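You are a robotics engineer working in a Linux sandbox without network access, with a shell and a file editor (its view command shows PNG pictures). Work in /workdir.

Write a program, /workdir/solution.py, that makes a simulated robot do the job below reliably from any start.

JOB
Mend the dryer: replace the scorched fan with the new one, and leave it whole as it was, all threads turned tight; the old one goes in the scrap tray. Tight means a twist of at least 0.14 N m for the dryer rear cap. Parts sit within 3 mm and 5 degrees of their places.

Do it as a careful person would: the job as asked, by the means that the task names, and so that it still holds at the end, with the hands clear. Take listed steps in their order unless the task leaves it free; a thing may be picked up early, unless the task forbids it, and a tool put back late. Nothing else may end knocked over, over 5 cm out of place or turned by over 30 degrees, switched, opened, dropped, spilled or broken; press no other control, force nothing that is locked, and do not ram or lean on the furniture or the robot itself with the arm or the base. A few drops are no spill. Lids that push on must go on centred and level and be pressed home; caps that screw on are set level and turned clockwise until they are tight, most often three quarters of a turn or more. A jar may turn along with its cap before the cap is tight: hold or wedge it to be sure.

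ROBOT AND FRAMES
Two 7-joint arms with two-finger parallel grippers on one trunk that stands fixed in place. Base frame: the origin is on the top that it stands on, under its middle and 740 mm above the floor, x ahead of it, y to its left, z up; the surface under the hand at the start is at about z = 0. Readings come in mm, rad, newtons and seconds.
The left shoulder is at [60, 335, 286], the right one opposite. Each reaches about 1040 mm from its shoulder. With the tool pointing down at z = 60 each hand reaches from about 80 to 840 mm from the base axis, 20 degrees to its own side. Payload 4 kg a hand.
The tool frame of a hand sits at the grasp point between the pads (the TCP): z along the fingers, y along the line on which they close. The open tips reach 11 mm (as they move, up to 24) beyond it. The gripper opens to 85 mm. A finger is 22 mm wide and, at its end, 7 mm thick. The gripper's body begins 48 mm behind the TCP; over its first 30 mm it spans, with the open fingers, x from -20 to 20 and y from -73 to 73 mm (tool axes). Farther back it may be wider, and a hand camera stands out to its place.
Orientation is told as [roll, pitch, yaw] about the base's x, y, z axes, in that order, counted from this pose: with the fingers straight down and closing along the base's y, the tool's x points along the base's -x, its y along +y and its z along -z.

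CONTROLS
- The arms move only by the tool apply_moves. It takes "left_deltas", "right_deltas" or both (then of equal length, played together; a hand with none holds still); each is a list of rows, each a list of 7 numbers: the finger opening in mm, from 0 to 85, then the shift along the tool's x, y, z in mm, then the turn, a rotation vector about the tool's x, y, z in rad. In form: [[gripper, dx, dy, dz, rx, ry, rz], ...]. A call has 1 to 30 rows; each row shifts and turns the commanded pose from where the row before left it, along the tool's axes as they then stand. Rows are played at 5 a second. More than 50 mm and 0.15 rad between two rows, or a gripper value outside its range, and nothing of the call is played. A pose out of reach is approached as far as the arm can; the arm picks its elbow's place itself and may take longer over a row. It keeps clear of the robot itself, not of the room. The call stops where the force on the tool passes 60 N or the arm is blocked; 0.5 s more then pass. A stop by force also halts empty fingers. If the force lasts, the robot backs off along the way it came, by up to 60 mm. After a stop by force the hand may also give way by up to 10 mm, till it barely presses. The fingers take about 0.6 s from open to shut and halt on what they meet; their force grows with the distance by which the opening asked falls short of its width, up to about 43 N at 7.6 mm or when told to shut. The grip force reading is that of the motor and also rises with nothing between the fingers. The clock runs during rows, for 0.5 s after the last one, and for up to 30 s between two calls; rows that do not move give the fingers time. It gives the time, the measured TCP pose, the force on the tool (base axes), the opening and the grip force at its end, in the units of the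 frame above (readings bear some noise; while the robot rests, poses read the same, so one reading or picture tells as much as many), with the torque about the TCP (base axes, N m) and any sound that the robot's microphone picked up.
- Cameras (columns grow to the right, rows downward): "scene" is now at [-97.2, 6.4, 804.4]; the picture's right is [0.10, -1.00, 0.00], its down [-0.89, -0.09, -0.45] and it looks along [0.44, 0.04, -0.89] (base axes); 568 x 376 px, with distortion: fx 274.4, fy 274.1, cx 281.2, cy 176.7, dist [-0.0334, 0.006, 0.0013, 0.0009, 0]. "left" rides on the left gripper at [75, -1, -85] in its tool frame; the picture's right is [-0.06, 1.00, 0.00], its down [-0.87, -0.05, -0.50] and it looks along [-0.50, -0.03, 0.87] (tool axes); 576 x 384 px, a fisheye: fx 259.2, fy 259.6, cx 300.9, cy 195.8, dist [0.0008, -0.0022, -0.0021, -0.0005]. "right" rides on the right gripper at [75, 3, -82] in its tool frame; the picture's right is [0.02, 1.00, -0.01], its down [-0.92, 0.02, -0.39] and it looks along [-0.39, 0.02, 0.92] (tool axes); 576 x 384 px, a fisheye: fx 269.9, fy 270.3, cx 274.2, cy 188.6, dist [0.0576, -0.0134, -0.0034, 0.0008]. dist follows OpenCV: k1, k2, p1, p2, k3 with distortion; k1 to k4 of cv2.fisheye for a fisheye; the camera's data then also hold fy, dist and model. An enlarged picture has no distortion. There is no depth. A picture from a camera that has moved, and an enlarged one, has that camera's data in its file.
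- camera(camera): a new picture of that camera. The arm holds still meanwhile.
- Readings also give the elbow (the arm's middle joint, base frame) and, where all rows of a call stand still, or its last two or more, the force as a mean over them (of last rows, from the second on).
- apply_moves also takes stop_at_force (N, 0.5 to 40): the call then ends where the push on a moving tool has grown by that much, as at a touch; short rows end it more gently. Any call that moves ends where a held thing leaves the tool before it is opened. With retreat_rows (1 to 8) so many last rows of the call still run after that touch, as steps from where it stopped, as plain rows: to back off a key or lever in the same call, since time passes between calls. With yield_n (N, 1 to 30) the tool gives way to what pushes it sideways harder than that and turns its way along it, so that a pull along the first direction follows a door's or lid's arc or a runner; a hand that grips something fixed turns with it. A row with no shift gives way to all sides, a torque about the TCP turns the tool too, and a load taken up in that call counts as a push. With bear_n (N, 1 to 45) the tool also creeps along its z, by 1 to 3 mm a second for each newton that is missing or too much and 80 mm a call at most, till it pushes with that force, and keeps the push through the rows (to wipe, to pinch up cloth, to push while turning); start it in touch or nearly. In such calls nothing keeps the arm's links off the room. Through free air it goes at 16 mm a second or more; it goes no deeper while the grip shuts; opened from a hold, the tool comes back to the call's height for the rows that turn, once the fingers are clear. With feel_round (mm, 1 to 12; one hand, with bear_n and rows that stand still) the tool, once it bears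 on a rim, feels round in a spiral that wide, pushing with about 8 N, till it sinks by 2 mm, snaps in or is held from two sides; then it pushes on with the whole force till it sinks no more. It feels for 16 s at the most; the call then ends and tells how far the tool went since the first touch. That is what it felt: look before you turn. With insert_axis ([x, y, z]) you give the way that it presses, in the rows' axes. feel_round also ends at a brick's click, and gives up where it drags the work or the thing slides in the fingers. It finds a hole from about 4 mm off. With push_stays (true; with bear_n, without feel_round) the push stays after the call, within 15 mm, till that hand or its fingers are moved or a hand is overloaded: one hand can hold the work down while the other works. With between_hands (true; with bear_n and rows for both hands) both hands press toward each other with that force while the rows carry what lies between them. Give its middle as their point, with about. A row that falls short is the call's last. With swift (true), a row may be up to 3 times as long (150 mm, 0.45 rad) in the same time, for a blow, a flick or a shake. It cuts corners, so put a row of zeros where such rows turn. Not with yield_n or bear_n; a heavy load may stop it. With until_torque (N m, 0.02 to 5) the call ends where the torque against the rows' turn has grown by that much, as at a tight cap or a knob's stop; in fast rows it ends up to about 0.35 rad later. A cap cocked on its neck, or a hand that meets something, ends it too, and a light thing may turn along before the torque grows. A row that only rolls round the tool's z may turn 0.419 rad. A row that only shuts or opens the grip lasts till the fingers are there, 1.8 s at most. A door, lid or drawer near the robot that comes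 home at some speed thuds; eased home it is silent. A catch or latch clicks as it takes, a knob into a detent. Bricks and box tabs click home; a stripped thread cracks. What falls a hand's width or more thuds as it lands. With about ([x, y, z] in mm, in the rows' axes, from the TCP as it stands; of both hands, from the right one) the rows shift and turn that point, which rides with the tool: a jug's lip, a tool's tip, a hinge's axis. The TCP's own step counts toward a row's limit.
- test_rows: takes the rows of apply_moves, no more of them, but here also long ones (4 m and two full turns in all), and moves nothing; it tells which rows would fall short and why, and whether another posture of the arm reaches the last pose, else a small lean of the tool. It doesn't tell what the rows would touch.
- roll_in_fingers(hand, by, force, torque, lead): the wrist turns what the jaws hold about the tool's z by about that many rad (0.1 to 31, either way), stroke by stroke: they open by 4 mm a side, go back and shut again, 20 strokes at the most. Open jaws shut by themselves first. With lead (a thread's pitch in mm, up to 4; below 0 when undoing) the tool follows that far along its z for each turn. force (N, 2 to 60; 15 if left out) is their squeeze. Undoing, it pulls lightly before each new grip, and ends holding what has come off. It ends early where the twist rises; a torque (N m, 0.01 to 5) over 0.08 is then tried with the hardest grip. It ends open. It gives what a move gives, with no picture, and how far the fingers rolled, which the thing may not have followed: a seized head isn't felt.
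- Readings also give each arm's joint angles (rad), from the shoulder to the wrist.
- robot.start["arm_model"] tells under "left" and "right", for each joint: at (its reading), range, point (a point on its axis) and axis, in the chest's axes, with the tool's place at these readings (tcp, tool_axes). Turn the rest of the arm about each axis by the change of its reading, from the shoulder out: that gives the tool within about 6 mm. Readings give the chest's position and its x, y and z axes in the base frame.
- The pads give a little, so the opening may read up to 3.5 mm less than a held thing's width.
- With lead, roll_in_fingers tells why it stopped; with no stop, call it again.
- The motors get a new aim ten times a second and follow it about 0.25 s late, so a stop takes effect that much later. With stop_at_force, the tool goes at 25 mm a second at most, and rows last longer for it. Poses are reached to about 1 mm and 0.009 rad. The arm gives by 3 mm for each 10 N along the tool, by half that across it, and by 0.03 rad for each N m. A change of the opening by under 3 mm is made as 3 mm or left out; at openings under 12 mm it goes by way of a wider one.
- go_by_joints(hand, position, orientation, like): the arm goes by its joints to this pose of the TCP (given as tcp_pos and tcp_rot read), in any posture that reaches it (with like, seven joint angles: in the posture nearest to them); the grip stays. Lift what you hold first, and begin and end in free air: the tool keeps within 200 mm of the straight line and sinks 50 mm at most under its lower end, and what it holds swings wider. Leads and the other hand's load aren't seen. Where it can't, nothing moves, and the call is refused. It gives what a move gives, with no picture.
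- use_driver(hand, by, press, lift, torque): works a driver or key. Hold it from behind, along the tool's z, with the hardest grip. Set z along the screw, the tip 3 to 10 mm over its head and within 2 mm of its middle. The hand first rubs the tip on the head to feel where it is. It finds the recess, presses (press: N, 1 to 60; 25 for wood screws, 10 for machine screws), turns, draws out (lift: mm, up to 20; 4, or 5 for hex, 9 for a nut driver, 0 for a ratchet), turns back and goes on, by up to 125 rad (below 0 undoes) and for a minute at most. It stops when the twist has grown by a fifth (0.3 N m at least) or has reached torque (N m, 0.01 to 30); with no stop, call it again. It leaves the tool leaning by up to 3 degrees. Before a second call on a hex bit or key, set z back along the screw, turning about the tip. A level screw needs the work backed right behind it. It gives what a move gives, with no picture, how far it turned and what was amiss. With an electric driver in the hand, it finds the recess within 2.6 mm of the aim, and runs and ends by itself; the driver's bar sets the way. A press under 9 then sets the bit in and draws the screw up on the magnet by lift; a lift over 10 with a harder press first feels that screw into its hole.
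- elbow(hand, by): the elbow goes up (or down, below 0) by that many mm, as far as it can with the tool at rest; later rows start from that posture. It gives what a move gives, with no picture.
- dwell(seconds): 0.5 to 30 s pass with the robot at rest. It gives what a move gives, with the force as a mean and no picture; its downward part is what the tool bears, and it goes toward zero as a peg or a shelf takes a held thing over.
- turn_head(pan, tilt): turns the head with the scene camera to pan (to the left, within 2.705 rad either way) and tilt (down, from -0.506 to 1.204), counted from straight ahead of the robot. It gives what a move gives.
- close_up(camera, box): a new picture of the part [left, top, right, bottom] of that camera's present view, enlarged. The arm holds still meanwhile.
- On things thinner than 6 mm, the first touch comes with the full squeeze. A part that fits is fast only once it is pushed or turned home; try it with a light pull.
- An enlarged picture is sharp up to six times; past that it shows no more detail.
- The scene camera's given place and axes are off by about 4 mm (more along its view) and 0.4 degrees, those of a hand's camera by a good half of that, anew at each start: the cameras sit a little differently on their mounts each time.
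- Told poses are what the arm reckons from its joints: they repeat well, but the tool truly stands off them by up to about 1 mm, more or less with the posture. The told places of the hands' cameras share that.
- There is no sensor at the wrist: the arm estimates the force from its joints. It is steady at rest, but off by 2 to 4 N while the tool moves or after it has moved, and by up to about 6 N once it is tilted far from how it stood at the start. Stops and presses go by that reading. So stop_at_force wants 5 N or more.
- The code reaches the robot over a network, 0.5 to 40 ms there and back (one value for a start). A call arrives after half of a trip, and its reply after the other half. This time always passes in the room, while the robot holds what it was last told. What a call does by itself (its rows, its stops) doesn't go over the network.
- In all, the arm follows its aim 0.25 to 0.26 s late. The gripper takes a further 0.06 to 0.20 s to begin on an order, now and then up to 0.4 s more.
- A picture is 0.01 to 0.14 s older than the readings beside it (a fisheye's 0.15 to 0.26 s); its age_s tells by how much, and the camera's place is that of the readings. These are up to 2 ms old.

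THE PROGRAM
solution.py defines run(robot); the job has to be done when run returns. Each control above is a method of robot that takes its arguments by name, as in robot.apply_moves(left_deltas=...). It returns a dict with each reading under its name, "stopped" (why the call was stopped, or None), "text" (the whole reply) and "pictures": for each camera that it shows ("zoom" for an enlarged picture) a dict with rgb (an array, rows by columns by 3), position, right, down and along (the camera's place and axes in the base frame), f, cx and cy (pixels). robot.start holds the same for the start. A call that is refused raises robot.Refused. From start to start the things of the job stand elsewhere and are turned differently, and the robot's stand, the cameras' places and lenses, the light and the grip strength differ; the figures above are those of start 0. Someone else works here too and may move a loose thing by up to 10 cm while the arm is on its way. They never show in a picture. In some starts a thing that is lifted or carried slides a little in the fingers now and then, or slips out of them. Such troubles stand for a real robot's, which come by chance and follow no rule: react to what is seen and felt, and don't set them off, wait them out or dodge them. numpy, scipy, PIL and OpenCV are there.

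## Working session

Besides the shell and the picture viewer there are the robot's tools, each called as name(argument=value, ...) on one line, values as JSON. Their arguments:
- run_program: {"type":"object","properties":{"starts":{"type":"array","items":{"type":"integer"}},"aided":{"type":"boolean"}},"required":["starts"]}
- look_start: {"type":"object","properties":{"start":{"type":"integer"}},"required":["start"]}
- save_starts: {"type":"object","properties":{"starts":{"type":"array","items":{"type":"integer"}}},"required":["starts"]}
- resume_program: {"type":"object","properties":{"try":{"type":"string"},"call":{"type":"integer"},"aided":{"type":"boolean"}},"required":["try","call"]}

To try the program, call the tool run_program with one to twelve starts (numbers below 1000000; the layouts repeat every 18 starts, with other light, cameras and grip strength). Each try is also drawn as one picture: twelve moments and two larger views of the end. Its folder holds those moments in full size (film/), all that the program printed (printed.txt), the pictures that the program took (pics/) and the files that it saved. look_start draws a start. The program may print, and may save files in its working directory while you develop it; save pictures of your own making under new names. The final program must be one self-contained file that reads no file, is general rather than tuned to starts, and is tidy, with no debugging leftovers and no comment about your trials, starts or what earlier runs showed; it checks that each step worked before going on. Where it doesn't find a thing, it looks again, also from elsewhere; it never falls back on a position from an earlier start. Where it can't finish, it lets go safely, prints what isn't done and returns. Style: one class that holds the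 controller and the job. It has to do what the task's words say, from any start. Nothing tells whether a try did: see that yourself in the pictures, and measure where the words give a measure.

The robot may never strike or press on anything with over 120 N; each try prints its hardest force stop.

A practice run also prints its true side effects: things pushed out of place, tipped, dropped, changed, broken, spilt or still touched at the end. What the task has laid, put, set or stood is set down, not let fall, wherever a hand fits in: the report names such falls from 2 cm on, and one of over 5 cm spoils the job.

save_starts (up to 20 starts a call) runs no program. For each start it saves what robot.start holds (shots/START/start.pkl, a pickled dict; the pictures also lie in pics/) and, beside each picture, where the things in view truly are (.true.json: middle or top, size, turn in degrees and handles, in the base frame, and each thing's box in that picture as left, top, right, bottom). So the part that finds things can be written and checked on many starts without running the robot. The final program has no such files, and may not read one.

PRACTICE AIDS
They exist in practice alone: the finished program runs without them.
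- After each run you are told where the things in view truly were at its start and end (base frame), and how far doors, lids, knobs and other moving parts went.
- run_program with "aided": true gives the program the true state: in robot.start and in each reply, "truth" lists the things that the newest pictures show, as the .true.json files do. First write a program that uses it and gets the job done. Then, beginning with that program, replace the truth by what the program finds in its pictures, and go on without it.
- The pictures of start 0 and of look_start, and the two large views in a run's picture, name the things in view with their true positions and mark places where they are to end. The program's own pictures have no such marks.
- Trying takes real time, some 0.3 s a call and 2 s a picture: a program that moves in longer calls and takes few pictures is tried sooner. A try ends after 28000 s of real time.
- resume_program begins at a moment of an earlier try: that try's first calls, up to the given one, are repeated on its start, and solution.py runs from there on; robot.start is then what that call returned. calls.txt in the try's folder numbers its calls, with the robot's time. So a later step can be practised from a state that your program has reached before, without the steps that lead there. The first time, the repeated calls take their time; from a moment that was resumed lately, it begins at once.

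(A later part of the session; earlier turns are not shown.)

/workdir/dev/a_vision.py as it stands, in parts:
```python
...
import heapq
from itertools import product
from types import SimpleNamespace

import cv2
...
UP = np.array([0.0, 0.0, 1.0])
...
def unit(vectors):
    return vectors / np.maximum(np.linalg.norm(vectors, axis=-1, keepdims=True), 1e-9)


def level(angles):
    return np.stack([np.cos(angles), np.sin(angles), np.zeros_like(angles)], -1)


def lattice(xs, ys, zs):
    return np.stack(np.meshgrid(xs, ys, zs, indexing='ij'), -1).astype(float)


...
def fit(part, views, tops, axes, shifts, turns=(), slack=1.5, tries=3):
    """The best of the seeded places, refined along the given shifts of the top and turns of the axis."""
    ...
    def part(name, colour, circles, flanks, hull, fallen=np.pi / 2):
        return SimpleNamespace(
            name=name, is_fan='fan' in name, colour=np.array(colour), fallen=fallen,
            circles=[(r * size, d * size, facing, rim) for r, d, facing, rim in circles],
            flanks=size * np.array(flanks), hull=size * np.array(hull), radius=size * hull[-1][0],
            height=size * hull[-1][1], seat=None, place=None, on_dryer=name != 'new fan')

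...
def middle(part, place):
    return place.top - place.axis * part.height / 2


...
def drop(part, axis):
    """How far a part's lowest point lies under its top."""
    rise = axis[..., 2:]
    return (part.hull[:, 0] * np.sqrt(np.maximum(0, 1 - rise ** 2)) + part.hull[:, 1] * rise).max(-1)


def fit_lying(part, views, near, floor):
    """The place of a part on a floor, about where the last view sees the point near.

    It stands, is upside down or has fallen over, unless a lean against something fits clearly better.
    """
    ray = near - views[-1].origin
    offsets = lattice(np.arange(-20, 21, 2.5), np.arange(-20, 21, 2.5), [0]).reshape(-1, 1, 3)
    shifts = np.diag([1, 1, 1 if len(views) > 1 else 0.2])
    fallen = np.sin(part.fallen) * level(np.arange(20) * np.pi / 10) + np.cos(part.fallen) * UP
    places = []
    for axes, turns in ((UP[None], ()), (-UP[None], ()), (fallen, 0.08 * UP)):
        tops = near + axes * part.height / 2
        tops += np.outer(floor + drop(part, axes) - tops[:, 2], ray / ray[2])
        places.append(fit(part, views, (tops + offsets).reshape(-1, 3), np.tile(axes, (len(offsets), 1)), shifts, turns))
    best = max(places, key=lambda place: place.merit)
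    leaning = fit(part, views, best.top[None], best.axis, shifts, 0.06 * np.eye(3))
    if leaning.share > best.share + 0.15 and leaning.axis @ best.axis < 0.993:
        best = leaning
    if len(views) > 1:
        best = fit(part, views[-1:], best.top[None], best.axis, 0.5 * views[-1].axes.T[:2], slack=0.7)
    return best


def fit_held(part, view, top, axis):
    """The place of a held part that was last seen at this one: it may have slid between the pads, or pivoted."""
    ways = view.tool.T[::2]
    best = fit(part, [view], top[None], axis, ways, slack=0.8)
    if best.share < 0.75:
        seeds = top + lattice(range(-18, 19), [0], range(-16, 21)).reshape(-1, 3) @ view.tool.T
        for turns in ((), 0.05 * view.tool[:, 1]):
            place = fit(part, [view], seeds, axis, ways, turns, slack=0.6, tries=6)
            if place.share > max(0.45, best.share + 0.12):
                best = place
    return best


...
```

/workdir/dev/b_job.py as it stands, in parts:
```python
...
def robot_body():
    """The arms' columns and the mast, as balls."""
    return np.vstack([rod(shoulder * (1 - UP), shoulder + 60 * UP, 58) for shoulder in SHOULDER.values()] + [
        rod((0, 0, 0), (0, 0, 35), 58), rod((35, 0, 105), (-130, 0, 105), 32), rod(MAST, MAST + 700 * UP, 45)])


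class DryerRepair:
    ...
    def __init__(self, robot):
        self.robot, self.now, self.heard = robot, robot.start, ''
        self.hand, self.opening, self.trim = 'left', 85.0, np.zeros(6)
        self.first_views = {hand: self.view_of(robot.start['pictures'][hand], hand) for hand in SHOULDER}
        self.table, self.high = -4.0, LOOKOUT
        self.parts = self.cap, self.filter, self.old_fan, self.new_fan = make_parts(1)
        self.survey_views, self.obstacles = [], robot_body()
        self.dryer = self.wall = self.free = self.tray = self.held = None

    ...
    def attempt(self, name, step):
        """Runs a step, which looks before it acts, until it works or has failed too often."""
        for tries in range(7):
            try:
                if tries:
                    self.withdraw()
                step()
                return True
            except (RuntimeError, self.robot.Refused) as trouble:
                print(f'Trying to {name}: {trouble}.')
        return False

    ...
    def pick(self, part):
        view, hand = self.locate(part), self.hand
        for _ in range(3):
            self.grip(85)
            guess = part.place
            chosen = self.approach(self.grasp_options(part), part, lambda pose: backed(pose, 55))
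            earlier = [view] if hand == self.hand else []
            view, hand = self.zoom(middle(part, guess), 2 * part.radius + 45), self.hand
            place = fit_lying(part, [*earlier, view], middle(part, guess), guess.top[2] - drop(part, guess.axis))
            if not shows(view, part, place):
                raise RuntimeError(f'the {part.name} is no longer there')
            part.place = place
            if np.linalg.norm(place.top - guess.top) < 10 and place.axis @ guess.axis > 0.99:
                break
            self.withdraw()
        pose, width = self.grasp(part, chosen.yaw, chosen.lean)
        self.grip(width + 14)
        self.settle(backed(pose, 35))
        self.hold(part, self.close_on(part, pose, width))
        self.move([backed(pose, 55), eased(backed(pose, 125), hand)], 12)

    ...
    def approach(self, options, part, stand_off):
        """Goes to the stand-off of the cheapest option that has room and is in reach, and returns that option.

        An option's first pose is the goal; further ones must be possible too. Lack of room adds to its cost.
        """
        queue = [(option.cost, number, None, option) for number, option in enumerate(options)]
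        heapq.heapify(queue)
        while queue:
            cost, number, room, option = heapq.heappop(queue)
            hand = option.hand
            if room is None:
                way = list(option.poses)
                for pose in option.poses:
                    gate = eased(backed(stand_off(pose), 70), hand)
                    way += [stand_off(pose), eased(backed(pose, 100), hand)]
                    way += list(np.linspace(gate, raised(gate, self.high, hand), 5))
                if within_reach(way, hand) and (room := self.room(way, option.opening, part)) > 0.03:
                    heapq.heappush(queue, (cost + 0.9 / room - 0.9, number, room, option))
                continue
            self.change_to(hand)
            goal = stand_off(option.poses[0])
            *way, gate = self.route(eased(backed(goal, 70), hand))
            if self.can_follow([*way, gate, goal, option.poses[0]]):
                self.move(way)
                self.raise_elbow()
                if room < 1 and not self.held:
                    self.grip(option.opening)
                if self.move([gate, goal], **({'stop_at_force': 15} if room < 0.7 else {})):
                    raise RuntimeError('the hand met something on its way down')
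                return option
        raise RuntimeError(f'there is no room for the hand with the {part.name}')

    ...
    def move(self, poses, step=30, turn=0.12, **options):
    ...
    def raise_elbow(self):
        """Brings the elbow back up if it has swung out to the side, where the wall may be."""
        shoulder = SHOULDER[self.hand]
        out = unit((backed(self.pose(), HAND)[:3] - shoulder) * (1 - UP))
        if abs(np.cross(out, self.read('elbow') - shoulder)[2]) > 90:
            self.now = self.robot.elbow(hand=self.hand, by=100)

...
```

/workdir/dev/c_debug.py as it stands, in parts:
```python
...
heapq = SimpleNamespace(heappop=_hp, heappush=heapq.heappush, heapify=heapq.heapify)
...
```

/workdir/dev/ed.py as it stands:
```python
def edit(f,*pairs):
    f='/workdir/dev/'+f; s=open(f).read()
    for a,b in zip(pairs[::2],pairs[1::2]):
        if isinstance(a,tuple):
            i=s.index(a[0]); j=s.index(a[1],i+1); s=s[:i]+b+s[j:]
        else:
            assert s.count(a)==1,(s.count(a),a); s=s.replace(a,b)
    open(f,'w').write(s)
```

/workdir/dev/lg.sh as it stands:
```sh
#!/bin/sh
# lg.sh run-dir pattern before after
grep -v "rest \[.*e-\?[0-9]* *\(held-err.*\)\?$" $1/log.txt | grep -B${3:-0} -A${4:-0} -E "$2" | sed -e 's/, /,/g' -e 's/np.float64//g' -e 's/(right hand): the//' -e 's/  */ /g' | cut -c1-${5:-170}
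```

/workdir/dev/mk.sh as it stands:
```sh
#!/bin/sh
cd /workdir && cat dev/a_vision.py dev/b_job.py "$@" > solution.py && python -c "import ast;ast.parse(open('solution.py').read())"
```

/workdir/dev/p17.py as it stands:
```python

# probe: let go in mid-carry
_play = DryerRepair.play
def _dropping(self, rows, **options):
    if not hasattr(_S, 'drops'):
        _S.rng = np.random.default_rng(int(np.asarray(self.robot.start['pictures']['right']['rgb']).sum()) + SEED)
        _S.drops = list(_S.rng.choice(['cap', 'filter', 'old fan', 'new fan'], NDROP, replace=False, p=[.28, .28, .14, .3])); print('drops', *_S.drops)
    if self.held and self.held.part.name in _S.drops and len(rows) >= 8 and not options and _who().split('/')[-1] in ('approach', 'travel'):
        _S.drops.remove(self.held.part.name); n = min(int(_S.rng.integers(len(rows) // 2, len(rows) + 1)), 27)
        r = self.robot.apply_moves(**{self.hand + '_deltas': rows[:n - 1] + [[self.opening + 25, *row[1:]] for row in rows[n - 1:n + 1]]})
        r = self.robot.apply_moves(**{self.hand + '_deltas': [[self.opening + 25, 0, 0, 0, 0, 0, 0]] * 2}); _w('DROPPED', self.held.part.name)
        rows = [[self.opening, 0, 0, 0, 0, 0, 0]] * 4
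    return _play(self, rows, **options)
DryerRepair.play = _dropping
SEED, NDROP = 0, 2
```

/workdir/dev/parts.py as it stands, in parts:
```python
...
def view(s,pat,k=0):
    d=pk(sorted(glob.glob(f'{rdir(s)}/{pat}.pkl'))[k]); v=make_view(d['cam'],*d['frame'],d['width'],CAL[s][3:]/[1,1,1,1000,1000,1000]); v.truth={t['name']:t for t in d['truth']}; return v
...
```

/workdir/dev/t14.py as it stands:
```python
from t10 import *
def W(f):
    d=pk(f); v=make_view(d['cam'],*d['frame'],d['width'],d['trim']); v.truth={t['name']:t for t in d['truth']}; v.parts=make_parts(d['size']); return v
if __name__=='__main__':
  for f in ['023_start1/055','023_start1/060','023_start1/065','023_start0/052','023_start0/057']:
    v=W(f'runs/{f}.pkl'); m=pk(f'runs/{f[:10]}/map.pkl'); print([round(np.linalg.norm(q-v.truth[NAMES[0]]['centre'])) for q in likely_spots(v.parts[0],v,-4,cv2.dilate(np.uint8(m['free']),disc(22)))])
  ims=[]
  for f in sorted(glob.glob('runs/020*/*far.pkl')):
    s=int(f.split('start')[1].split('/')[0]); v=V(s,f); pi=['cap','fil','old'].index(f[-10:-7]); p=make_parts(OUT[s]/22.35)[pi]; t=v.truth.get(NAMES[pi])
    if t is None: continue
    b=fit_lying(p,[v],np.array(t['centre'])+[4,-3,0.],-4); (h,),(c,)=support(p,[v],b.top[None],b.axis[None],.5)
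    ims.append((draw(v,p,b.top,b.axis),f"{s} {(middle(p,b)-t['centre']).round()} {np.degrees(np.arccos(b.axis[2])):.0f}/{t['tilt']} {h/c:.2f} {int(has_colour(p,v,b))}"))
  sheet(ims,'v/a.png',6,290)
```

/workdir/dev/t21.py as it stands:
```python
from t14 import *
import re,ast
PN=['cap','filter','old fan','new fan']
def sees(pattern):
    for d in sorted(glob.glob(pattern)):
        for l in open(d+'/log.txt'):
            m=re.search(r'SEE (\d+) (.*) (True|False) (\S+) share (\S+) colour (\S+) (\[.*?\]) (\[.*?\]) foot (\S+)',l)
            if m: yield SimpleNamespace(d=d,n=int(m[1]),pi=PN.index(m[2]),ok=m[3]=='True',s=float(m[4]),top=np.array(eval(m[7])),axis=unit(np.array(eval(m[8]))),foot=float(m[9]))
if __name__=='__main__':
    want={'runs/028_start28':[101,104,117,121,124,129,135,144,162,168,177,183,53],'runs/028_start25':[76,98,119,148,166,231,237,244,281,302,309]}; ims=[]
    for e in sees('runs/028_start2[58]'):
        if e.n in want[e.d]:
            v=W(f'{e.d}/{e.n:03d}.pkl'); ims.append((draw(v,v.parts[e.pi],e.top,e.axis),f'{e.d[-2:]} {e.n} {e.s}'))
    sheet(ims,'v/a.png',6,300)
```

```bash
cd /workdir && dev/lg.sh runs/030_start30 "SEE 70 " 0 16 200;  dev/lg.sh runs/030_start30 "SEE 81 " 0 26 200 | grep -v "settle\|> "; grep "SEE 90 \|SEE 93 " runs/030_start30/log.txt; cat dev/t22.py | head -40
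```

```text
 SEE 70 new fan True 0.82 share 0.80 colour True [133.9,-53.2,15.2] [0.0,0.0,1.0] foot -5.3 ERR [-3.1,-0.2,0.9] tilt 0/0
 338 L:fetch/pick/settle [127.8,-67.3,65.6] F [-1.3,-1.1,-0.6] Tz -0.05 g 28.7 0.0 q [0.6,1.2,-0.0] e105 
 340 L:fetch/pick/close_on [132.5,-56.8,32.9] F [-0.6,-1.7,-0.4] Tz -0.14 g 28.7 0.0 q [0.6,1.1,-0.0] e107 {'stop_at_force': 12} 
 > slide
 < slide (0.0,[2.5,-0.0,18.0],[-0.349,-0.0,-0.937],'fit',[-0.6,0.0,22.5],[-0.349,-0.0,-0.937],(0.3),71) 0.4s
 346 L:mount/fetch/pick [116.2,-95.4,150.9] F [-1.4,-1.4,-1.0] Tz -0.18 g 13.5 43.0 q [0.5,1.4,0.1] e102 held-err [0.3,0.0,-2.2]
 > park
 > slide
 < slide (0.0,[2.5,-0.0,18.0],[-0.349,-0.0,-0.937],'fit',[1.8,0.3,16.2],[-0.349,-0.0,-0.937],(0.25),72) 0.4s
 > approach new fan
 test fails fetch/park/set_down/approach/can_follow left hand would fall short: row 3,4 (row 3: the arm would meet the other arm; short by 16.0 mm and 0.052 rad; another posture of the arm reaches the
 test fails fetch/park/set_down/approach/can_follow left hand would fall short: row 3,4,5,6,7 (row 3: the arm would meet the other arm; short by 12.0 mm and 0.035 rad; another posture of the arm rea
 test fails fetch/park/set_down/approach/can_follow left hand would fall short: row 3,4,5,6,7 (row 3: the arm would meet the other arm; short by 11.0 mm and 0.017 rad; another posture of the arm rea
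 test fails fetch/park/set_down/approach/can_follow left hand would fall short: row 3,4,5,6,7 (row 3: the arm would meet the other arm; short by 6.0 mm and 0.0 rad; another posture of the arm reache
 test fails fetch/park/set_down/approach/can_follow left hand would fall short: row 4,5,6,7 (row 4: the arm would meet the other arm; short by 65.0 mm and 0.035 rad; another posture of the arm reache
 353 L:park/set_down/approach [349.7,-155.6,264.3] F [-0.6,-0.6,-0.4] Tz -0.09 g 13.2 42.8 q [-0.0,1.9,-0.8] e31 held-err [-0.6,-0.2,-1.2]
 354 L:park/set_down/approach [348.3,-153.7,135.4] F [-0.2,-0.7,-0.6] Tz -0.06 g 0.0 34.8 q [0.0,1.5,-0.7] e45 STOP row 7 (left hand): the held thing left the tool; the commanded p HEARD thud held-err
 SEE 81 new fan True 1.02 share 0.99 colour True [329.0,-133.4,-6.2] [-0.45,0.26,-0.85] foot -10.0 ERR [-1.3,1.0,-3.5] tilt 148/150
 398 fetch/pick/close_on [336.5,-137.1,23.3] F [1.1,0.7,0.2] Tz 0.05 g 56.4 0.1 q [-0.4,0.3,-0.8] e34 {'stop_at_force': 12} 
 < slide (0.0,[-8.3,0.6,29.6],[-0.524,0.055,0.85],'fit',[-9.1,0.6,29.3],[-0.524,0.055,0.85],(0.72),82) 0.4s
 404 mount/fetch/pick [335.8,-138.0,148.6] F [0.2,0.7,-0.3] Tz -0.1 g 40.3 42.5 q [-0.2,0.8,-1.0] e40 held-err [-1.8,0.4,3.3]
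 < slide (0.0,[-8.3,0.6,29.6],[-0.524,0.055,0.85],'fit',[-8.2,0.5,28.2],[-0.524,0.055,0.85],(0.96),83) 0.1s
 408 park/set_down/approach [441.7,-107.7,265.5] F [-0.1,0.0,-0.8] Tz 0.01 g 40.3 43.0 q [-0.2,1.2,-1.4] e56 held-err [-1.2,0.1,3.4]
 417 park/set_down/approach [441.3,-108.1,68.7] F [-0.2,-0.5,-0.2] Tz 0.02 g 40.3 42.7 q [-0.4,0.7,-1.2] e69 {'stop_at_force': 15} held-err [-1.9,0.2,3.2]
 < approach ('right',[441.3,-108.1,68.7,-4.21,0.0,-0.0],'room',(0.58)) 0.4s
 422 park/set_down/touch [441.9,-108.0,23.3] F [-0.8,-1.1,0.2] Tz 0.12 g 40.3 43.1 q [-0.5,0.6,-1.2] e66 {'stop_at_force': 6} STOP row 26 force on the tool changed by as much as held-err [-2.2,0.5,3.6
 423 park/set_down/touch [441.7,-107.8,23.3] F [-1.8,0.0,0.5] Tz 0.05 g 40.3 43.4 q [-0.5,0.6,-1.2] e66 {'stop_at_force': 6} STOP row 3 force on the tool changed by as much as held-err [-1.6,1.1,3.6]
 < slide (0.0,[-8.3,0.6,29.6],[-0.524,0.055,0.85],'fit',[-7.8,0.6,27.6],[-0.525,0.055,0.849],(0.96),84) 0.1s
 428 park/set_down/withdraw [440.9,-108.1,123.4] F [0.6,-0.1,-1.8] Tz -0.14 g 52.5 0.0 q [-0.3,0.8,-1.3] e67 
 433 locate/lookouts/travel [438.0,-100.2,264.2] F [-0.9,-0.1,-0.3] Tz 0.04 g 52.5 0.2 q [-0.1,1.2,0.1] e17 
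 SEE 86 new fan True 0.93 share 0.79 colour True [439.0,-100.7,-0.7] [-0.26,0.45,-0.85] foot -4.4 ERR [-0.4,1.7,2.0] tilt 148/150
 441 pick/approach [408.0,-46.1,264.9] F [-2.0,-1.1,-1.2] Tz 0.19 g 85.1 0.0 q [0.5,1.5,1.0] e-11 
 445 pick/approach [425.8,-77.7,74.5] F [-1.0,0.2,-0.9] Tz 0.08 g 56.4 0.0 q [0.6,1.0,0.8] e-7 
   SEE 90 new fan False 0.00 share 0.00 colour True [437.6, -102.0, -5.5] [-0.29, 0.43, -0.86] foot -9.1 ERR [-1.5, 0.6, -2.7] tilt 149/150
   SEE 93 new fan False 0.00 share 0.00 colour True [437.6, -101.8, -4.8] [-0.27, 0.44, -0.86] foot -8.5 ERR [-1.6, 0.7, -2.0] tilt 149/150
from t21 import *
from multiprocessing import Pool
def fresh(d,n,name):
    for k in (n+1,n):
        try: t={t['name']:t for t in pk(f'{d}/{k:03d}.pkl')['truth']}.get(name)
        except FileNotFoundError: continue
        if t: return t
def one(e):
    v=W(f'{e.d}/{e.n:03d}.pkl'); p=v.parts[e.pi]; t=fresh(e.d,e.n,NAMES[e.pi]); c=e.top-e.axis*p.height/2
    true=t is not None and np.linalg.norm(c-t['centre'])<20
    b=fit_lying(p,[v],c+[4,-3,0],t['foot_top_z'][0]-1.5 if true and t['tilt'] in (0,180) else -4)
    (h,),(k,)=support(p,[v],b.top[None],b.axis[None],.5)
    return e.d[5:],e.n,e.pi,true,h/max(k,25),has_colour(p,v,b),np.degrees(np.arccos(np.clip(b.axis[2],-1,1))),t['tilt'] if true else -1,(middle(p,b)-(t['centre'] if true else 0)).round(),int(k)
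if __name__=='__main__':
    L=[e for e in sees('runs/02[678]_*') if e.foot<60]; rng=np.random.default_rng(0); cnt={}; M=[]
    for i in rng.permutation(len(L)):
        e=L[i]; k=(e.d,e.pi,tuple((e.top//40)[:2]),round(e.axis[2]*3),e.ok); cnt[k]=cnt.get(k,0)+1
        if cnt[k]<=(2 if e.ok else 1) and (e.ok or e.s>.45): M.append(e)
    print(len(L),len(M)); R=Pool(2).map(one,M); pickle.dump(R,open('v/t22.pkl','wb'))
    for pi in range(4):
        T=[r for r in R if r[2]==pi and r[3]]; F=[r for r in R if r[2]==pi and not r[3]]
        print(PN[pi],len(T),np.percentile([r[4] for r in T],[0,5,25,50]).round(2),len(F),sum(r[4]>.6 and r[5] for r in F))
    for r in sorted(R,key=lambda r:r[2:4]):
        if r[3] and (r[4]<.62 or not r[5] or abs(r[6]-r[7])>8) or not r[3] and r[4]>.6 and r[5]: print(*r[:4],round(r[4],2),r[5],round(r[6]),*r[7:])
```

```bash
cd /workdir && dev/lg.sh runs/030_start31 "missed" 5 7 200; dev/lg.sh runs/030_start33 "missed" 5 7 200
```

```text
 519 pick/approach [506.4,-144.6,83.2] F [-0.4,0.7,1.7] Tz 0.02 g 85.2 0.0 q [-0.4,0.8,0.4] e83 
 < approach ('right',[506.4,-144.6,83.2,-2.7,-0.0,0.0],'room',1.0) 0.1s
 SEE 144 new fan True 0.89 share 0.90 colour True [506.8,-144.6,14.4] [0.0,0.0,1.0] foot -5.3 ERR [0.8,0.4,1.5] tilt 0/0
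 523 fetch/pick/settle [506.4,-144.6,65.0] F [-0.9,0.8,2.1] Tz -0.01 g 27.6 0.0 q [-0.5,0.8,0.5] e80 
 525 fetch/pick/close_on [507.0,-144.3,30.6] F [-0.9,1.1,3.8] Tz 0.07 g 27.6 0.1 q [-0.5,0.7,0.5] e79 {'stop_at_force': 12} 
 TROUBLE the fingers missed the new fan
 531 withdraw [507.5,-144.5,131.1] F [-0.2,0.6,-0.1] Tz -0.06 g 12.1 0.0 q [-0.4,1.0,0.4] e81 
 > take_off new fan
 > park
 > pick new fan
 > locate new fan
 533 locate/lookouts/travel [507.0,-143.7,260.5] F [-0.4,0.9,-0.6] Tz -0.02 g 12.1 0.0 q [-0.3,1.3,0.3] e73 
 SEE 146 new fan False 0.08 share 0.07 colour True [490.6,-153.8,-3.4] [0.55,0.05,-0.84] foot -7.2 ERR [43.2,15.7,1.8] tilt 147/0
 422 fetch/pick/settle [369.5,-187.8,63.2] F [-1.3,-0.9,-1.7] Tz 0.01 g 71.1 0.1 q [-0.6,0.6,0.4] e99 
 423 fetch/pick/settle [370.7,-188.9,62.9] F [-0.3,-1.1,-1.8] Tz -0.05 g 71.1 0.1 q [-0.6,0.6,0.4] e100 
 424 fetch/pick/settle [370.3,-188.9,63.3] F [-0.8,-2.1,-0.7] Tz 0.08 g 71.1 0.0 q [-0.7,0.6,0.4] e97 
 425 fetch/pick/settle [369.8,-188.5,62.7] F [-0.6,-1.8,0.0] Tz 0.05 g 71.1 0.1 q [-0.6,0.6,0.4] e99 
 427 fetch/pick/close_on [369.4,-189.1,27.6] F [-1.6,-1.2,-0.2] Tz 0.11 g 71.1 0.1 q [-0.8,0.5,0.5] e93 {'stop_at_force': 12} 
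 TROUBLE the fingers missed the cap
 432 withdraw [370.5,-189.2,128.5] F [-0.5,-1.9,-2.7] Tz -0.02 g 54.3 0.0 q [-0.5,0.8,0.2] e98 
 > take_off cap
 > park
 > pick cap
 > locate cap
 435 locate/lookouts/travel [370.2,-189.2,261.3] F [-0.7,-2.1,-1.1] Tz 0.0 g 54.3 0.0 q [-0.1,1.1,0.2] e47 
 SEE 81 cap False 0.39 share 0.31 colour True [322.8,-207.2,-2.8] [0.0,0.0,-1.0] foot -2.8 ERR [4.8,1.8,0.1] tilt 180/0
```

```bash
cd /workdir && cat dev/t21.py | head -30; cat > /tmp/e.py <<'EOF'
from ed import edit
edit('a_vision.py',
('def fit_lying(', 'def fit_held'), '''def fit_lying(part, views, near, floor):
    """The place of a part on a floor, about where the last view sees the point near.

    It stands, is upside down or has fallen over, unless a lean against something fits clearly better.
    """
    def fit_tilted(tilts, headings=1, turns=()):
        axes = np.vstack([np.sin(tilt) * level(np.arange(headings) * 2 * np.pi / headings) + np.cos(tilt) * UP
                          for tilt in tilts])
        tops = near + axes * part.height / 2
        tops += np.outer(floor + drop(part, axes) - tops[:, 2], ray / ray[2])
        return fit(part, views, (tops + offsets).reshape(-1, 3), np.tile(axes, (len(offsets), 1)), shifts, turns)

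    ray = near - views[-1].origin
    offsets = lattice(np.arange(-20, 21, 2.5), np.arange(-20, 21, 2.5), [0]).reshape(-1, 1, 3)
    shifts = np.diag([1, 1, 1 if len(views) > 1 else 0.2])
    best = max(fit_tilted([0]), fit_tilted([np.pi]), fit_tilted([part.fallen], 20, 0.08 * UP), key=attrgetter('merit'))
    if 0.2 < best.share < 0.8:
        leaning = max(fit(part, views, best.top[None], best.axis, shifts, 0.06 * np.eye(3)),
                      fit_tilted(np.radians([20, 40, 65, 115, 140, 160]), 14, 0.1 * np.eye(3)), key=attrgetter('merit'))
        if leaning.share > max(0.55, best.share + 0.15) and leaning.axis @ best.axis < 0.993:
            best = leaning
    if len(views) > 1:
        best = fit(part, views[-1:], best.top[None], best.axis, 0.5 * views[-1].axes.T[:2], slack=0.7)
    return best


''', 'from itertools import product\n', 'from itertools import product\nfrom operator import attrgetter\n')
EOF
PYTHONPATH=dev python /tmp/e.py && dev/mk.sh && sed -i "s#runs/02\[678\]_\*#runs/0[23][0678]_*#" dev/t22.py && time python dev/t22.py
```

```text
from t14 import *
import re,ast
PN=['cap','filter','old fan','new fan']
def sees(pattern):
    for d in sorted(glob.glob(pattern)):
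        for l in open(d+'/log.txt'):
            m=re.search(r'SEE (\d+) (.*) (True|False) (\S+) share (\S+) colour (\S+) (\[.*?\]) (\[.*?\]) foot (\S+)',l)
            if m: yield SimpleNamespace(d=d,n=int(m[1]),pi=PN.index(m[2]),ok=m[3]=='True',s=float(m[4]),top=np.array(eval(m[7])),axis=unit(np.array(eval(m[8]))),foot=float(m[9]))
if __name__=='__main__':
    want={'runs/028_start28':[101,104,117,121,124,129,135,144,162,168,177,183,53],'runs/028_start25':[76,98,119,148,166,231,237,244,281,302,309]}; ims=[]
    for e in sees('runs/028_start2[58]'):
        if e.n in want[e.d]:
            v=W(f'{e.d}/{e.n:03d}.pkl'); ims.append((draw(v,v.parts[e.pi],e.top,e.axis),f'{e.d[-2:]} {e.n} {e.s}'))
    sheet(ims,'v/a.png',6,300)Traceback (most recent call last):
  File "/workdir/dev/t22.py", line 15, in <module>
    L=[e for e in sees('runs/0[23][0678]_*') if e.foot<60]; rng=np.random.default_rng(0); cnt={}; M=[]
                  ~~~~^^^^^^^^^^^^^^^^^^^^^^
  File "/workdir/dev/t21.py", line 6, in sees
    for l in open(d+'/log.txt'):
             ~~~~^^^^^^^^^^^^^^
FileNotFoundError: [Errno 2] No such file or directory: 'runs/020_start0/log.txt'

real	0m0.977s
user	0m0.780s
sys	0m0.191s
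```

```bash
cd /workdir && sed -i "s#for l in open(d+'/log.txt'):#for l in (open(d+'/log.txt') if glob.glob(d+'/log.txt') else []):#" dev/t21.py && time python dev/t22.py
```

```text
2649 561
cap 66 [0.42 0.73 0.89 0.98] 43 9
filter 71 [0.52 0.67 0.95 0.98] 15 3
old fan 60 [0.65 0.87 0.89 0.91] 81 1
new fan 110 [0.57 0.67 0.78 0.85] 115 17
027_start15 58 0 False 1.0 True 0 -1 [ 372. -195.   16.] 263
028_start29 78 0 False 0.78 True 46 -1 [ 338. -406.   33.] 48
030_start31 58 0 False 0.7 True 90 -1 [ 510. -496.   25.] 83
028_start27 75 0 False 0.71 True 90 -1 [444.  34.  26.] 83
028_start29 93 0 False 0.66 True 90 -1 [ 580. -157.   27.] 87
028_start29 129 0 False 0.67 True 90 -1 [332. 275.  27.] 87
028_start29 91 0 False 0.72 True 90 -1 [332. 267.  27.] 87
028_start27 26 0 False 0.6 True 90 -1 [ 304. -455.   26.] 70
028_start23 33 0 False 0.6 True 90 -1 [-129.   -3.   24.] 70
028_start23 94 0 True 0.55 True 90 90 [-1.  1. -3.] 259
028_start23 88 0 True 0.42 True 90 90 [ 4. -3. -3.] 79
028_start28 53 1 False 0.7 True 138 -1 [536. 492.  22.] 82
028_start20 64 1 False 0.87 True 0 -1 [ 434. -149.   12.] 74
028_start20 61 1 False 1.05 True 0 -1 [ 434. -149.   12.] 46
026_start17 101 1 True 0.52 True 90 90 [-9.  1. -5.] 80
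028_start21 28 1 True 0.7 True 180 0 [ 1.  1. -1.] 104
028_start21 78 2 False 0.63 True 62 -1 [336. 313.  18.] 57
028_start20 43 2 True 1.04 True 180 170 [ 1. -6. -3.] 60
028_start20 44 2 True 1.04 True 180 170 [ 1. -7. -4.] 60
028_start20 40 2 True 1.02 True 180 170 [ 1. -7. -4.] 60
028_start25 289 3 False 0.98 True 180 -1 [ 356. -277.    6.] 57
028_start25 186 3 False 0.71 True 180 -1 [ 90. 239.   6.] 57
028_start25 403 3 False 0.98 True 180 -1 [ 360. -281.    6.] 57
028_start25 281 3 False 0.99 True 180 -1 [ 358. -280.    6.] 57
028_start25 166 3 False 0.68 True 180 -1 [ 91. 238.   7.] 57
028_start26 50 3 False 0.61 True 67 -1 [522. 138.  20.] 60
027_start15 43 3 False 0.68 True 180 -1 [ 383. -217.    4.] 57
028_start25 141 3 False 0.63 True 61 -1 [ 494. -295.   16.] 57
028_start28 137 3 False 0.92 True 180 -1 [409.  58.   3.] 57
028_start28 136 3 False 0.85 True 180 -1 [408.  56.   4.] 57
030_start31 144 3 False 0.89 True 0 -1 [ 507. -145.    5.] 58
026_start8 45 3 False 0.81 True 0 -1 [175. 302.   8.] 60
026_start9 48 3 False 0.62 True 0 -1 [ 403. -255.    6.] 58
028_start25 124 3 False 0.72 True 148 -1 [ 410. -147.    8.] 22
028_start19 50 3 False 0.63 True 0 -1 [ 374. -121.    6.] 58
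026_start17 45 3 False 0.86 True 0 -1 [271. 200.   6.] 57
028_start25 274 3 False 1.02 True 180 -1 [ 359. -278.    6.] 57
028_start28 149 3 True 0.96 True 145 180 [-5.  1.  2.] 57
028_start26 65 3 True 0.57 True 0 0 [ 2. -0. -1.] 60
028_start25 262 3 True 1.02 True 180 120 [-10. -23.  -7.] 57
real	4m50.636s
user	8m43.546s
sys	0m19.036s
```

```bash
cd /workdir && cat > /tmp/e.py <<'EOF'
from ed import edit
edit('b_job.py',
'''        self.survey_views, self.obstacles = [], robot_body()
''', '''        self.survey_views, self.tried, self.obstacles = [], [], robot_body()
''',
'''        for tries in range(7):
            try:''', '''        self.tried = []
        for tries in range(7):
            try:''',
'''further ones must be possible too. Lack of room adds to its cost.
''', '''further ones must be possible too.
        Its cost grows with lack of room, and if the present step has tried it before.
''',
'''                    heapq.heappush(queue, (cost + 0.9 / room - 0.9, number, room, option))
''', '''                    repeats = sum((np.abs(way[0] - pose) < [15, 15, 15, 0.3, 0.2, 0.2]).all() for pose in self.tried)
                    heapq.heappush(queue, (cost + 0.9 / room - 0.9 + 2 * repeats, number, room, option))
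''',
'''                self.move(way)
                self.raise_elbow()
''', '''                self.tried.append(option.poses[0])
                self.move(way)
                self.raise_elbow()
''',
'''            place = fit_lying(part, [*earlier, view], middle(part, guess), guess.top[2] - drop(part, guess.axis))
''', '''            if part.is_fan and abs(guess.axis @ unit(guess.top - view.origin)) < 0.33:
                break  # Edge on, a fan shows no circles.
            place = fit_lying(part, [*earlier, view], middle(part, guess), guess.top[2] - drop(part, guess.axis))
''')
EOF
PYTHONPATH=dev python /tmp/e.py && dev/mk.sh dev/c_debug.py dev/p17.py
```

```text
(no output)
```

run_program(starts=[30,31,34,35,36,37], aided=true)

```text
start 30: the program ran to its end; ended at 800 s after 575 calls; force stops 0; side effects: none; picture: runs/031_start30/film.png
truly, at the start (base frame, mm): new fan middle [137.0, -53.0, 4.0], turned -143.0 degrees; dryer rear cap middle [167.0, 136.0, 168.0], turned -85.0 degrees; scrap tray top [148.0, -172.0, -3.0], turned -85.0 degrees; dryer repair leaflet middle [344.0, 407.0, 121.0], turned -99.0 degrees; comb nozzle box middle [472.0, -266.0, 48.0], turned -57.0 degrees; scrap tray middle [148.0, -172.0, 7.0], turned -85.0 degrees
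truly, at the end (base frame, mm): dryer rear cap middle [167.0, 136.0, 168.0], turned -56.0 degrees; scorched fan middle [145.0, -173.0, 7.0], turned -115.0 degrees; scrap tray top [148.0, -172.0, -3.0], turned -85.0 degrees; scrap tray middle [148.0, -172.0, 7.0], turned -85.0 degrees; comb nozzle box middle [472.0, -266.0, 48.0], turned -57.0 degrees
drops cap filter
Trying to take off the cap: the cap slipped out of the fingers.
Trying to take off the filter: the filter slipped out of the fingers.
Trying to put back the filter: the filter has slid in the fingers.
The dryer is mended.

start 31: the program ran to its end; ended at 840 s after 610 calls; force stops 0; side effects: none; picture: runs/031_start31/film.png
truly, at the start (base frame, mm): new fan middle [218.0, 108.0, 3.0], turned 32.0 degrees; dryer rear cap middle [312.0, 146.0, 164.0], turned 46.0 degrees; scrap tray top [222.0, -160.0, -3.0], turned -107.0 degrees
truly, at the end (base frame, mm): new fan middle [312.0, 146.0, 164.0], turned -51.0 degrees; dryer rear cap middle [312.0, 146.0, 164.0], turned 104.0 degrees; scorched fan middle [222.0, -158.0, 7.0], turned -108.0 degrees; scrap tray top [222.0, -160.0, -3.0], turned -107.0 degrees; scrap tray middle [222.0, -160.0, 6.0], turned -107.0 degrees
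drops cap filter
Trying to take off the cap: the cap slipped out of the fingers.
Trying to take off the filter: the filter slipped out of the fingers.
Trying to put back the filter: the filter slipped out of the fingers.
Trying to put back the filter: the filter is no longer there.
The dryer is mended.

start 34: the program ran to its end; ended at 854 s after 648 calls; force stops 0; side effects: none; picture: runs/031_start34/film.png
truly, at the start (base frame, mm): new fan middle [414.0, 125.0, 6.0], turned 126.0 degrees; dryer rear cap middle [311.0, 73.0, 164.0], turned 41.0 degrees; scrap tray top [90.0, -103.0, 0.0], turned -145.0 degrees; dryer repair leaflet middle [620.0, 52.0, 123.0], turned -134.0 degrees
truly, at the end (base frame, mm): new fan middle [311.0, 73.0, 164.0], turned 118.0 degrees; dryer rear cap middle [311.0, 73.0, 164.0], turned -62.0 degrees; scorched fan middle [89.0, -99.0, 10.0], turned 88.0 degrees; scrap tray top [90.0, -103.0, 0.0], turned -145.0 degrees; scrap tray middle [90.0, -103.0, 10.0], turned -145.0 degrees; comb nozzle box middle [271.0, -431.0, 43.0], turned -135.0 degrees
drops old fan filter
Trying to take off the filter: the filter slipped out of the fingers.
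Trying to put the scorched fan in the tray: the old fan slipped out of the fingers.
Trying to put the scorched fan in the tray: the fingers missed the old fan.
Trying to put back the filter: the filter is no longer there.
The dryer is mended.

start 35: the program ran to its end; ended at 979 s after 718 calls; force stops 0; side effects: none; picture: runs/031_start35/film.png
truly, at the start (base frame, mm): new fan middle [271.0, 199.0, 7.0], turned 27.0 degrees; dryer rear cap middle [191.0, 93.0, 159.0], turned -77.0 degrees; scrap tray top [191.0, -235.0, 2.0], turned -88.0 degrees; dryer repair leaflet middle [292.0, 481.0, 126.0], turned -68.0 degrees; comb nozzle box middle [542.0, -280.0, 33.0], turned -146.0 degrees; scrap tray middle [191.0, -235.0, 12.0], turned -88.0 degrees
truly, at the end (base frame, mm): dryer filter middle [191.0, 93.0, 160.0], turned -74.0 degrees; new fan middle [191.0, 93.0, 160.0], turned -61.0 degrees; dryer rear cap middle [191.0, 93.0, 159.0], turned 30.0 degrees; scorched fan middle [194.0, -231.0, 11.0], turned -67.0 degrees; scrap tray top [191.0, -234.0, 2.0], turned -88.0 degrees; scrap tray middle [191.0, -234.0, 12.0], turned -88.0 degrees; comb nozzle box middle [542.0, -280.0, 33.0], turned -146.0 degrees
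drops new fan old fan
Trying to put the scorched fan in the tray: the old fan slipped out of the fingers.
Trying to press on the new fan: the new fan slipped out of the fingers.
Trying to press on the new fan: the fingers missed the new fan.
The dryer is mended.

start 36: the program ran to its end; ended at 934 s after 672 calls; force stops 0; side effects: none; picture: runs/031_start36/film.png
truly, at the start (base frame, mm): new fan middle [89.0, 195.0, 10.0], turned 41.0 degrees; dryer rear cap middle [190.0, 160.0, 169.0], turned -154.0 degrees; scrap tray top [96.0, -143.0, 4.0], turned -101.0 degrees; dryer repair leaflet middle [406.0, 378.0, 131.0], turned -89.0 degrees
truly, at the end (base frame, mm): new fan middle [190.0, 160.0, 168.0], turned 148.0 degrees; dryer rear cap middle [190.0, 160.0, 167.0], turned -76.0 degrees; scorched fan middle [92.0, -146.0, 13.0], turned -137.0 degrees; scrap tray top [96.0, -143.0, 4.0], turned -101.0 degrees; scrap tray middle [96.0, -143.0, 13.0], turned -101.0 degrees; comb nozzle box middle [386.0, -278.0, 37.0], turned -31.0 degrees; diffuser nozzle box middle [383.0, -425.0, 75.0], turned -63.0 degrees
drops new fan filter
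Trying to take off the filter: the filter slipped out of the fingers.
Trying to press on the new fan: the new fan slipped out of the fingers.
The dryer is mended.

start 37: the program ran to its end; ended at 1809 s after 1077 calls; force stops 0; side effects: none; picture: runs/031_start37/film.png
truly, at the start (base frame, mm): new fan middle [147.0, 246.0, 9.0], turned 141.0 degrees; dryer rear cap middle [196.0, 113.0, 172.0], turned -141.0 degrees; scrap tray top [121.0, -192.0, 3.0], turned -93.0 degrees; dryer repair leaflet middle [423.0, 322.0, 136.0], turned -90.0 degrees; comb nozzle box middle [470.0, -283.0, 48.0], turned -101.0 degrees
truly, at the end (base frame, mm): dryer filter middle [196.0, 113.0, 171.0], turned -95.0 degrees; new fan middle [196.0, 113.0, 171.0], turned -87.0 degrees; dryer rear cap middle [196.0, 113.0, 170.0], turned 2.0 degrees; scorched fan middle [116.0, -194.0, 13.0], turned 45.0 degrees; scrap tray top [121.0, -192.0, 3.0], turned -93.0 degrees; scrap tray middle [121.0, -192.0, 12.0], turned -93.0 degrees; comb nozzle box middle [470.0, -283.0, 48.0], turned -101.0 degrees
drops new fan old fan
Trying to put the scorched fan in the tray: the old fan slipped out of the fingers.
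Trying to press on the new fan: the new fan slipped out of the fingers.
Trying to press on the new fan: the new fan cannot be stood upright.
Trying to press on the new fan: the new fan cannot be stood upright.
Trying to press on the new fan: the new fan cannot be stood upright.
The dryer is mended.
```

```bash
cd /workdir && dev/lg.sh runs/031_start37 "SEE.*new fan True|TROUBLE|< appr|DROPPED|> attempt" 0 0 150 | grep -v "^--" | sed -n '/DROPPED new/,$p' | sed -e 's/share.*colour True//' | head -56
```

```text
 DROPPED new fan
 TROUBLE the new fan slipped out of the fingers
 SEE 62 new fan True 1.02  [337.2,-1.1,0.6] [-0.01,0.02,-1.0] foot 0.5 ERR [0.3,0.7,1.4] tilt 179/180
 SEE 68 new fan True 1.01  [336.6,-0.7,2.1] [-0.03,0.07,-1.0] foot 1.6 ERR [-0.1,0.6,2.8] tilt 176/180
 < approach ('right',[336.3,-2.0,88.7,-1.44,-0.0,0.0],'room',1.0) 0.2s
 SEE 69 new fan True 1.02  [337.0,-2.1,-1.1] [0.0,0.0,-1.0] foot -1.1 ERR [0.0,-0.1,-0.3] tilt 180/180
 < approach ('right',[327.2,-10.6,68.5,-4.29,-0.48,-0.22],'room',(0.34)) 2.3s
 SEE 74 new fan True 1.01  [333.5,-24.0,3.1] [0.15,-0.49,-0.86] foot -0.4 ERR [0.0,-0.1,0.5] tilt 149/150
 < approach ('right',[330.8,-16.8,86.3,-4.42,-0.0,0.0],'room',1.0) 0.0s
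 SEE 75 new fan True 0.79  [334.0,-24.0,2.2] [0.17,-0.49,-0.86] foot -1.3 ERR [0.3,-0.2,-0.4] tilt 149/150
 < approach ('right',[460.4,8.4,71.6,-4.85,0.0,-0.0],'room',(0.82)) 0.4s
 SEE 80 new fan True 1.03  [459.2,0.7,2.7] [-0.05,-0.51,-0.86] foot -0.8 ERR [-0.3,-0.3,0.1] tilt 149/150
 < approach ('right',[455.2,-27.3,76.8,-4.82,0.52,-0.05],'room',(0.91)) 0.0s
 < approach ('right',[455.2,5.7,68.8,-0.05,-0.02,-0.53],'room',(0.53)) 1.2s
 SEE 86 new fan True 0.95  [454.6,6.2,1.8] [-0.52,-0.01,-0.86] foot -1.8 ERR [-0.4,0.3,-0.8] tilt 149/150
 < approach ('right',[462.2,7.4,86.5,0.02,-0.0,0.0],'room',(0.74)) 0.0s
 SEE 87 new fan True 0.82  [454.8,5.8,2.5] [-0.52,-0.01,-0.86] foot -1.0 ERR [-0.1,-0.1,-0.1] tilt 149/150
 < approach ('right',[458.0,-149.0,70.1,-0.31,-0.0,-0.0],'room',(0.47)) 0.8s
 SEE 92 new fan True 0.95  [449.6,-146.9,1.7] [-0.49,0.15,-0.86] foot -1.9 ERR [-0.5,-0.4,-0.9] tilt 149/150
 < approach ('right',[424.1,-139.0,76.2,-0.29,-0.15,-0.5],'room',(0.91)) 0.0s
 < approach ('right',[410.5,-150.4,68.9,-1.88,-0.5,0.16],'room',(0.39)) 2.7s
 SEE 98 new fan True 0.91  [410.7,-150.7,2.7] [0.19,0.48,-0.86] foot -0.9 ERR [-0.1,0.6,0.0] tilt 149/150
 < approach ('right',[407.3,-158.0,87.0,-1.94,0.0,-0.0],'room',(0.66)) 0.0s
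 SEE 99 new fan True 0.76  [410.9,-150.7,3.2] [0.19,0.48,-0.86] foot -0.4 ERR [0.0,0.6,0.6] tilt 149/150
 < approach ('right',[474.7,-40.5,70.8,-0.33,0.0,-0.0],'room',(0.49)) 1.3s
 SEE 104 new fan True 0.91  [466.9,-37.2,3.3] [-0.49,0.17,-0.86] foot -0.2 ERR [-1.3,0.1,0.7] tilt 149/150
 < approach ('right',[440.1,-29.1,78.1,-0.33,-0.17,-0.49],'room',(0.4)) 0.0s
 < approach ('right',[334.6,-25.6,69.2,-4.3,0.48,0.21],'room',(0.32)) 3.0s
 SEE 110 new fan True 1.00  [333.2,-23.5,2.9] [0.18,-0.5,-0.85] foot -0.7 ERR [0.4,-0.6,0.2] tilt 148/150
 < approach ('right',[334.4,-27.0,86.0,-1.22,0.17,0.06],'room',(0.89)) 0.0s
 SEE 111 new fan True 1.06  [332.7,-23.7,1.9] [0.17,-0.49,-0.86] foot -1.7 ERR [0.0,-0.9,-0.7] tilt 149/150
 < approach ('right',[459.4,4.7,70.7,-1.44,0.17,0.02],'room',(0.28)) 1.1s
 SEE 116 new fan True 1.00  [459.7,-0.0,3.1] [0.06,-0.52,-0.85] foot -0.4 ERR [0.1,-0.9,0.5] tilt 148/150
 < approach ('right',[462.8,-28.4,77.3,-4.6,0.52,0.06],'room',(0.48)) 0.1s
 < approach ('right',[417.9,17.3,68.7,-4.56,0.52,0.08],'room',(0.29)) 3.2s
 SEE 122 new fan True 1.02  [417.6,18.6,4.0] [0.08,-0.51,-0.85] foot 0.4 ERR [-0.2,-0.4,1.4] tilt 149/150
 < approach ('right',[421.8,-8.2,78.3,-4.55,0.52,0.08],'room',(0.74)) 0.0s
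 < approach ('right',[462.9,16.6,63.4,-4.85,0.51,-0.07],'room',(0.83)) 0.8s
 SEE 128 new fan True 0.99  [462.1,15.6,2.7] [-0.06,-0.52,-0.85] foot -0.9 ERR [-0.3,-0.3,0.1] tilt 149/150
 SEE 134 new fan True 0.85  [462.3,15.9,2.5] [-0.03,-0.52,-0.86] foot -1.1 ERR [-0.4,-0.0,-0.1] tilt 149/150
 < approach ('right',[460.1,-12.0,76.4,-4.77,0.52,-0.03],'room',(0.77)) 0.0s
 < approach ('right',[454.6,5.9,69.5,-0.04,-0.02,-0.52],'room',(0.54)) 3.4s
 SEE 140 new fan True 0.96  [454.5,6.8,2.7] [-0.51,0.08,-0.85] foot -0.9 ERR [-0.5,1.0,0.1] tilt 149/150
 < approach ('right',[449.8,6.3,85.8,-3.3,-0.03,-0.17],'room',(0.53)) 0.1s
 SEE 141 new fan True 0.95  [454.5,6.6,1.7] [-0.51,0.09,-0.85] foot -1.9 ERR [-0.5,0.7,-1.0] tilt 149/150
 < approach ('right',[458.9,4.6,70.9,-1.44,0.17,0.02],'room',(0.28)) 1.8s
 SEE 146 new fan True 1.00  [459.8,-0.1,2.7] [0.09,-0.51,-0.85] foot -0.9 ERR [-0.0,-0.1,0.1] tilt 149/150
 < approach ('right',[459.2,6.9,87.4,-4.55,0.0,0.0],'room',(0.86)) 0.1s
 SEE 147 new fan True 0.79  [460.1,-0.1,2.6] [0.09,-0.51,-0.85] foot -1.0 ERR [0.3,-0.1,-0.0] tilt 149/150
 < approach ('right',[412.0,-157.3,70.1,-0.68,0.0,0.0],'room',(0.38)) 1.5s
 SEE 152 new fan True 0.95  [405.3,-152.4,2.0] [-0.42,0.3,-0.86] foot -1.6 ERR [-0.6,-0.3,-0.7] tilt 149/150
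 < approach ('right',[411.6,-157.1,86.2,-3.76,0.0,0.0],'room',1.0) 0.0s
 SEE 153 new fan True 0.99  [405.1,-152.5,1.6] [-0.42,0.3,-0.86] foot -2.0 ERR [-0.8,-0.4,-1.0] tilt 149/150
 < approach ('right',[451.3,3.1,67.0,-2.85,0.15,-0.5],'room',1.0) 3.1s
 SEE 158 new fan True 1.04  [458.9,4.8,-1.1] [0.0,0.0,-1.0] foot -1.1 ERR [-0.1,-0.2,-0.3] tilt 180/180
 < approach ('right',[449.6,-30.7,75.1,-4.95,0.51,-0.12],'room',(0.85)) 0.4s
```

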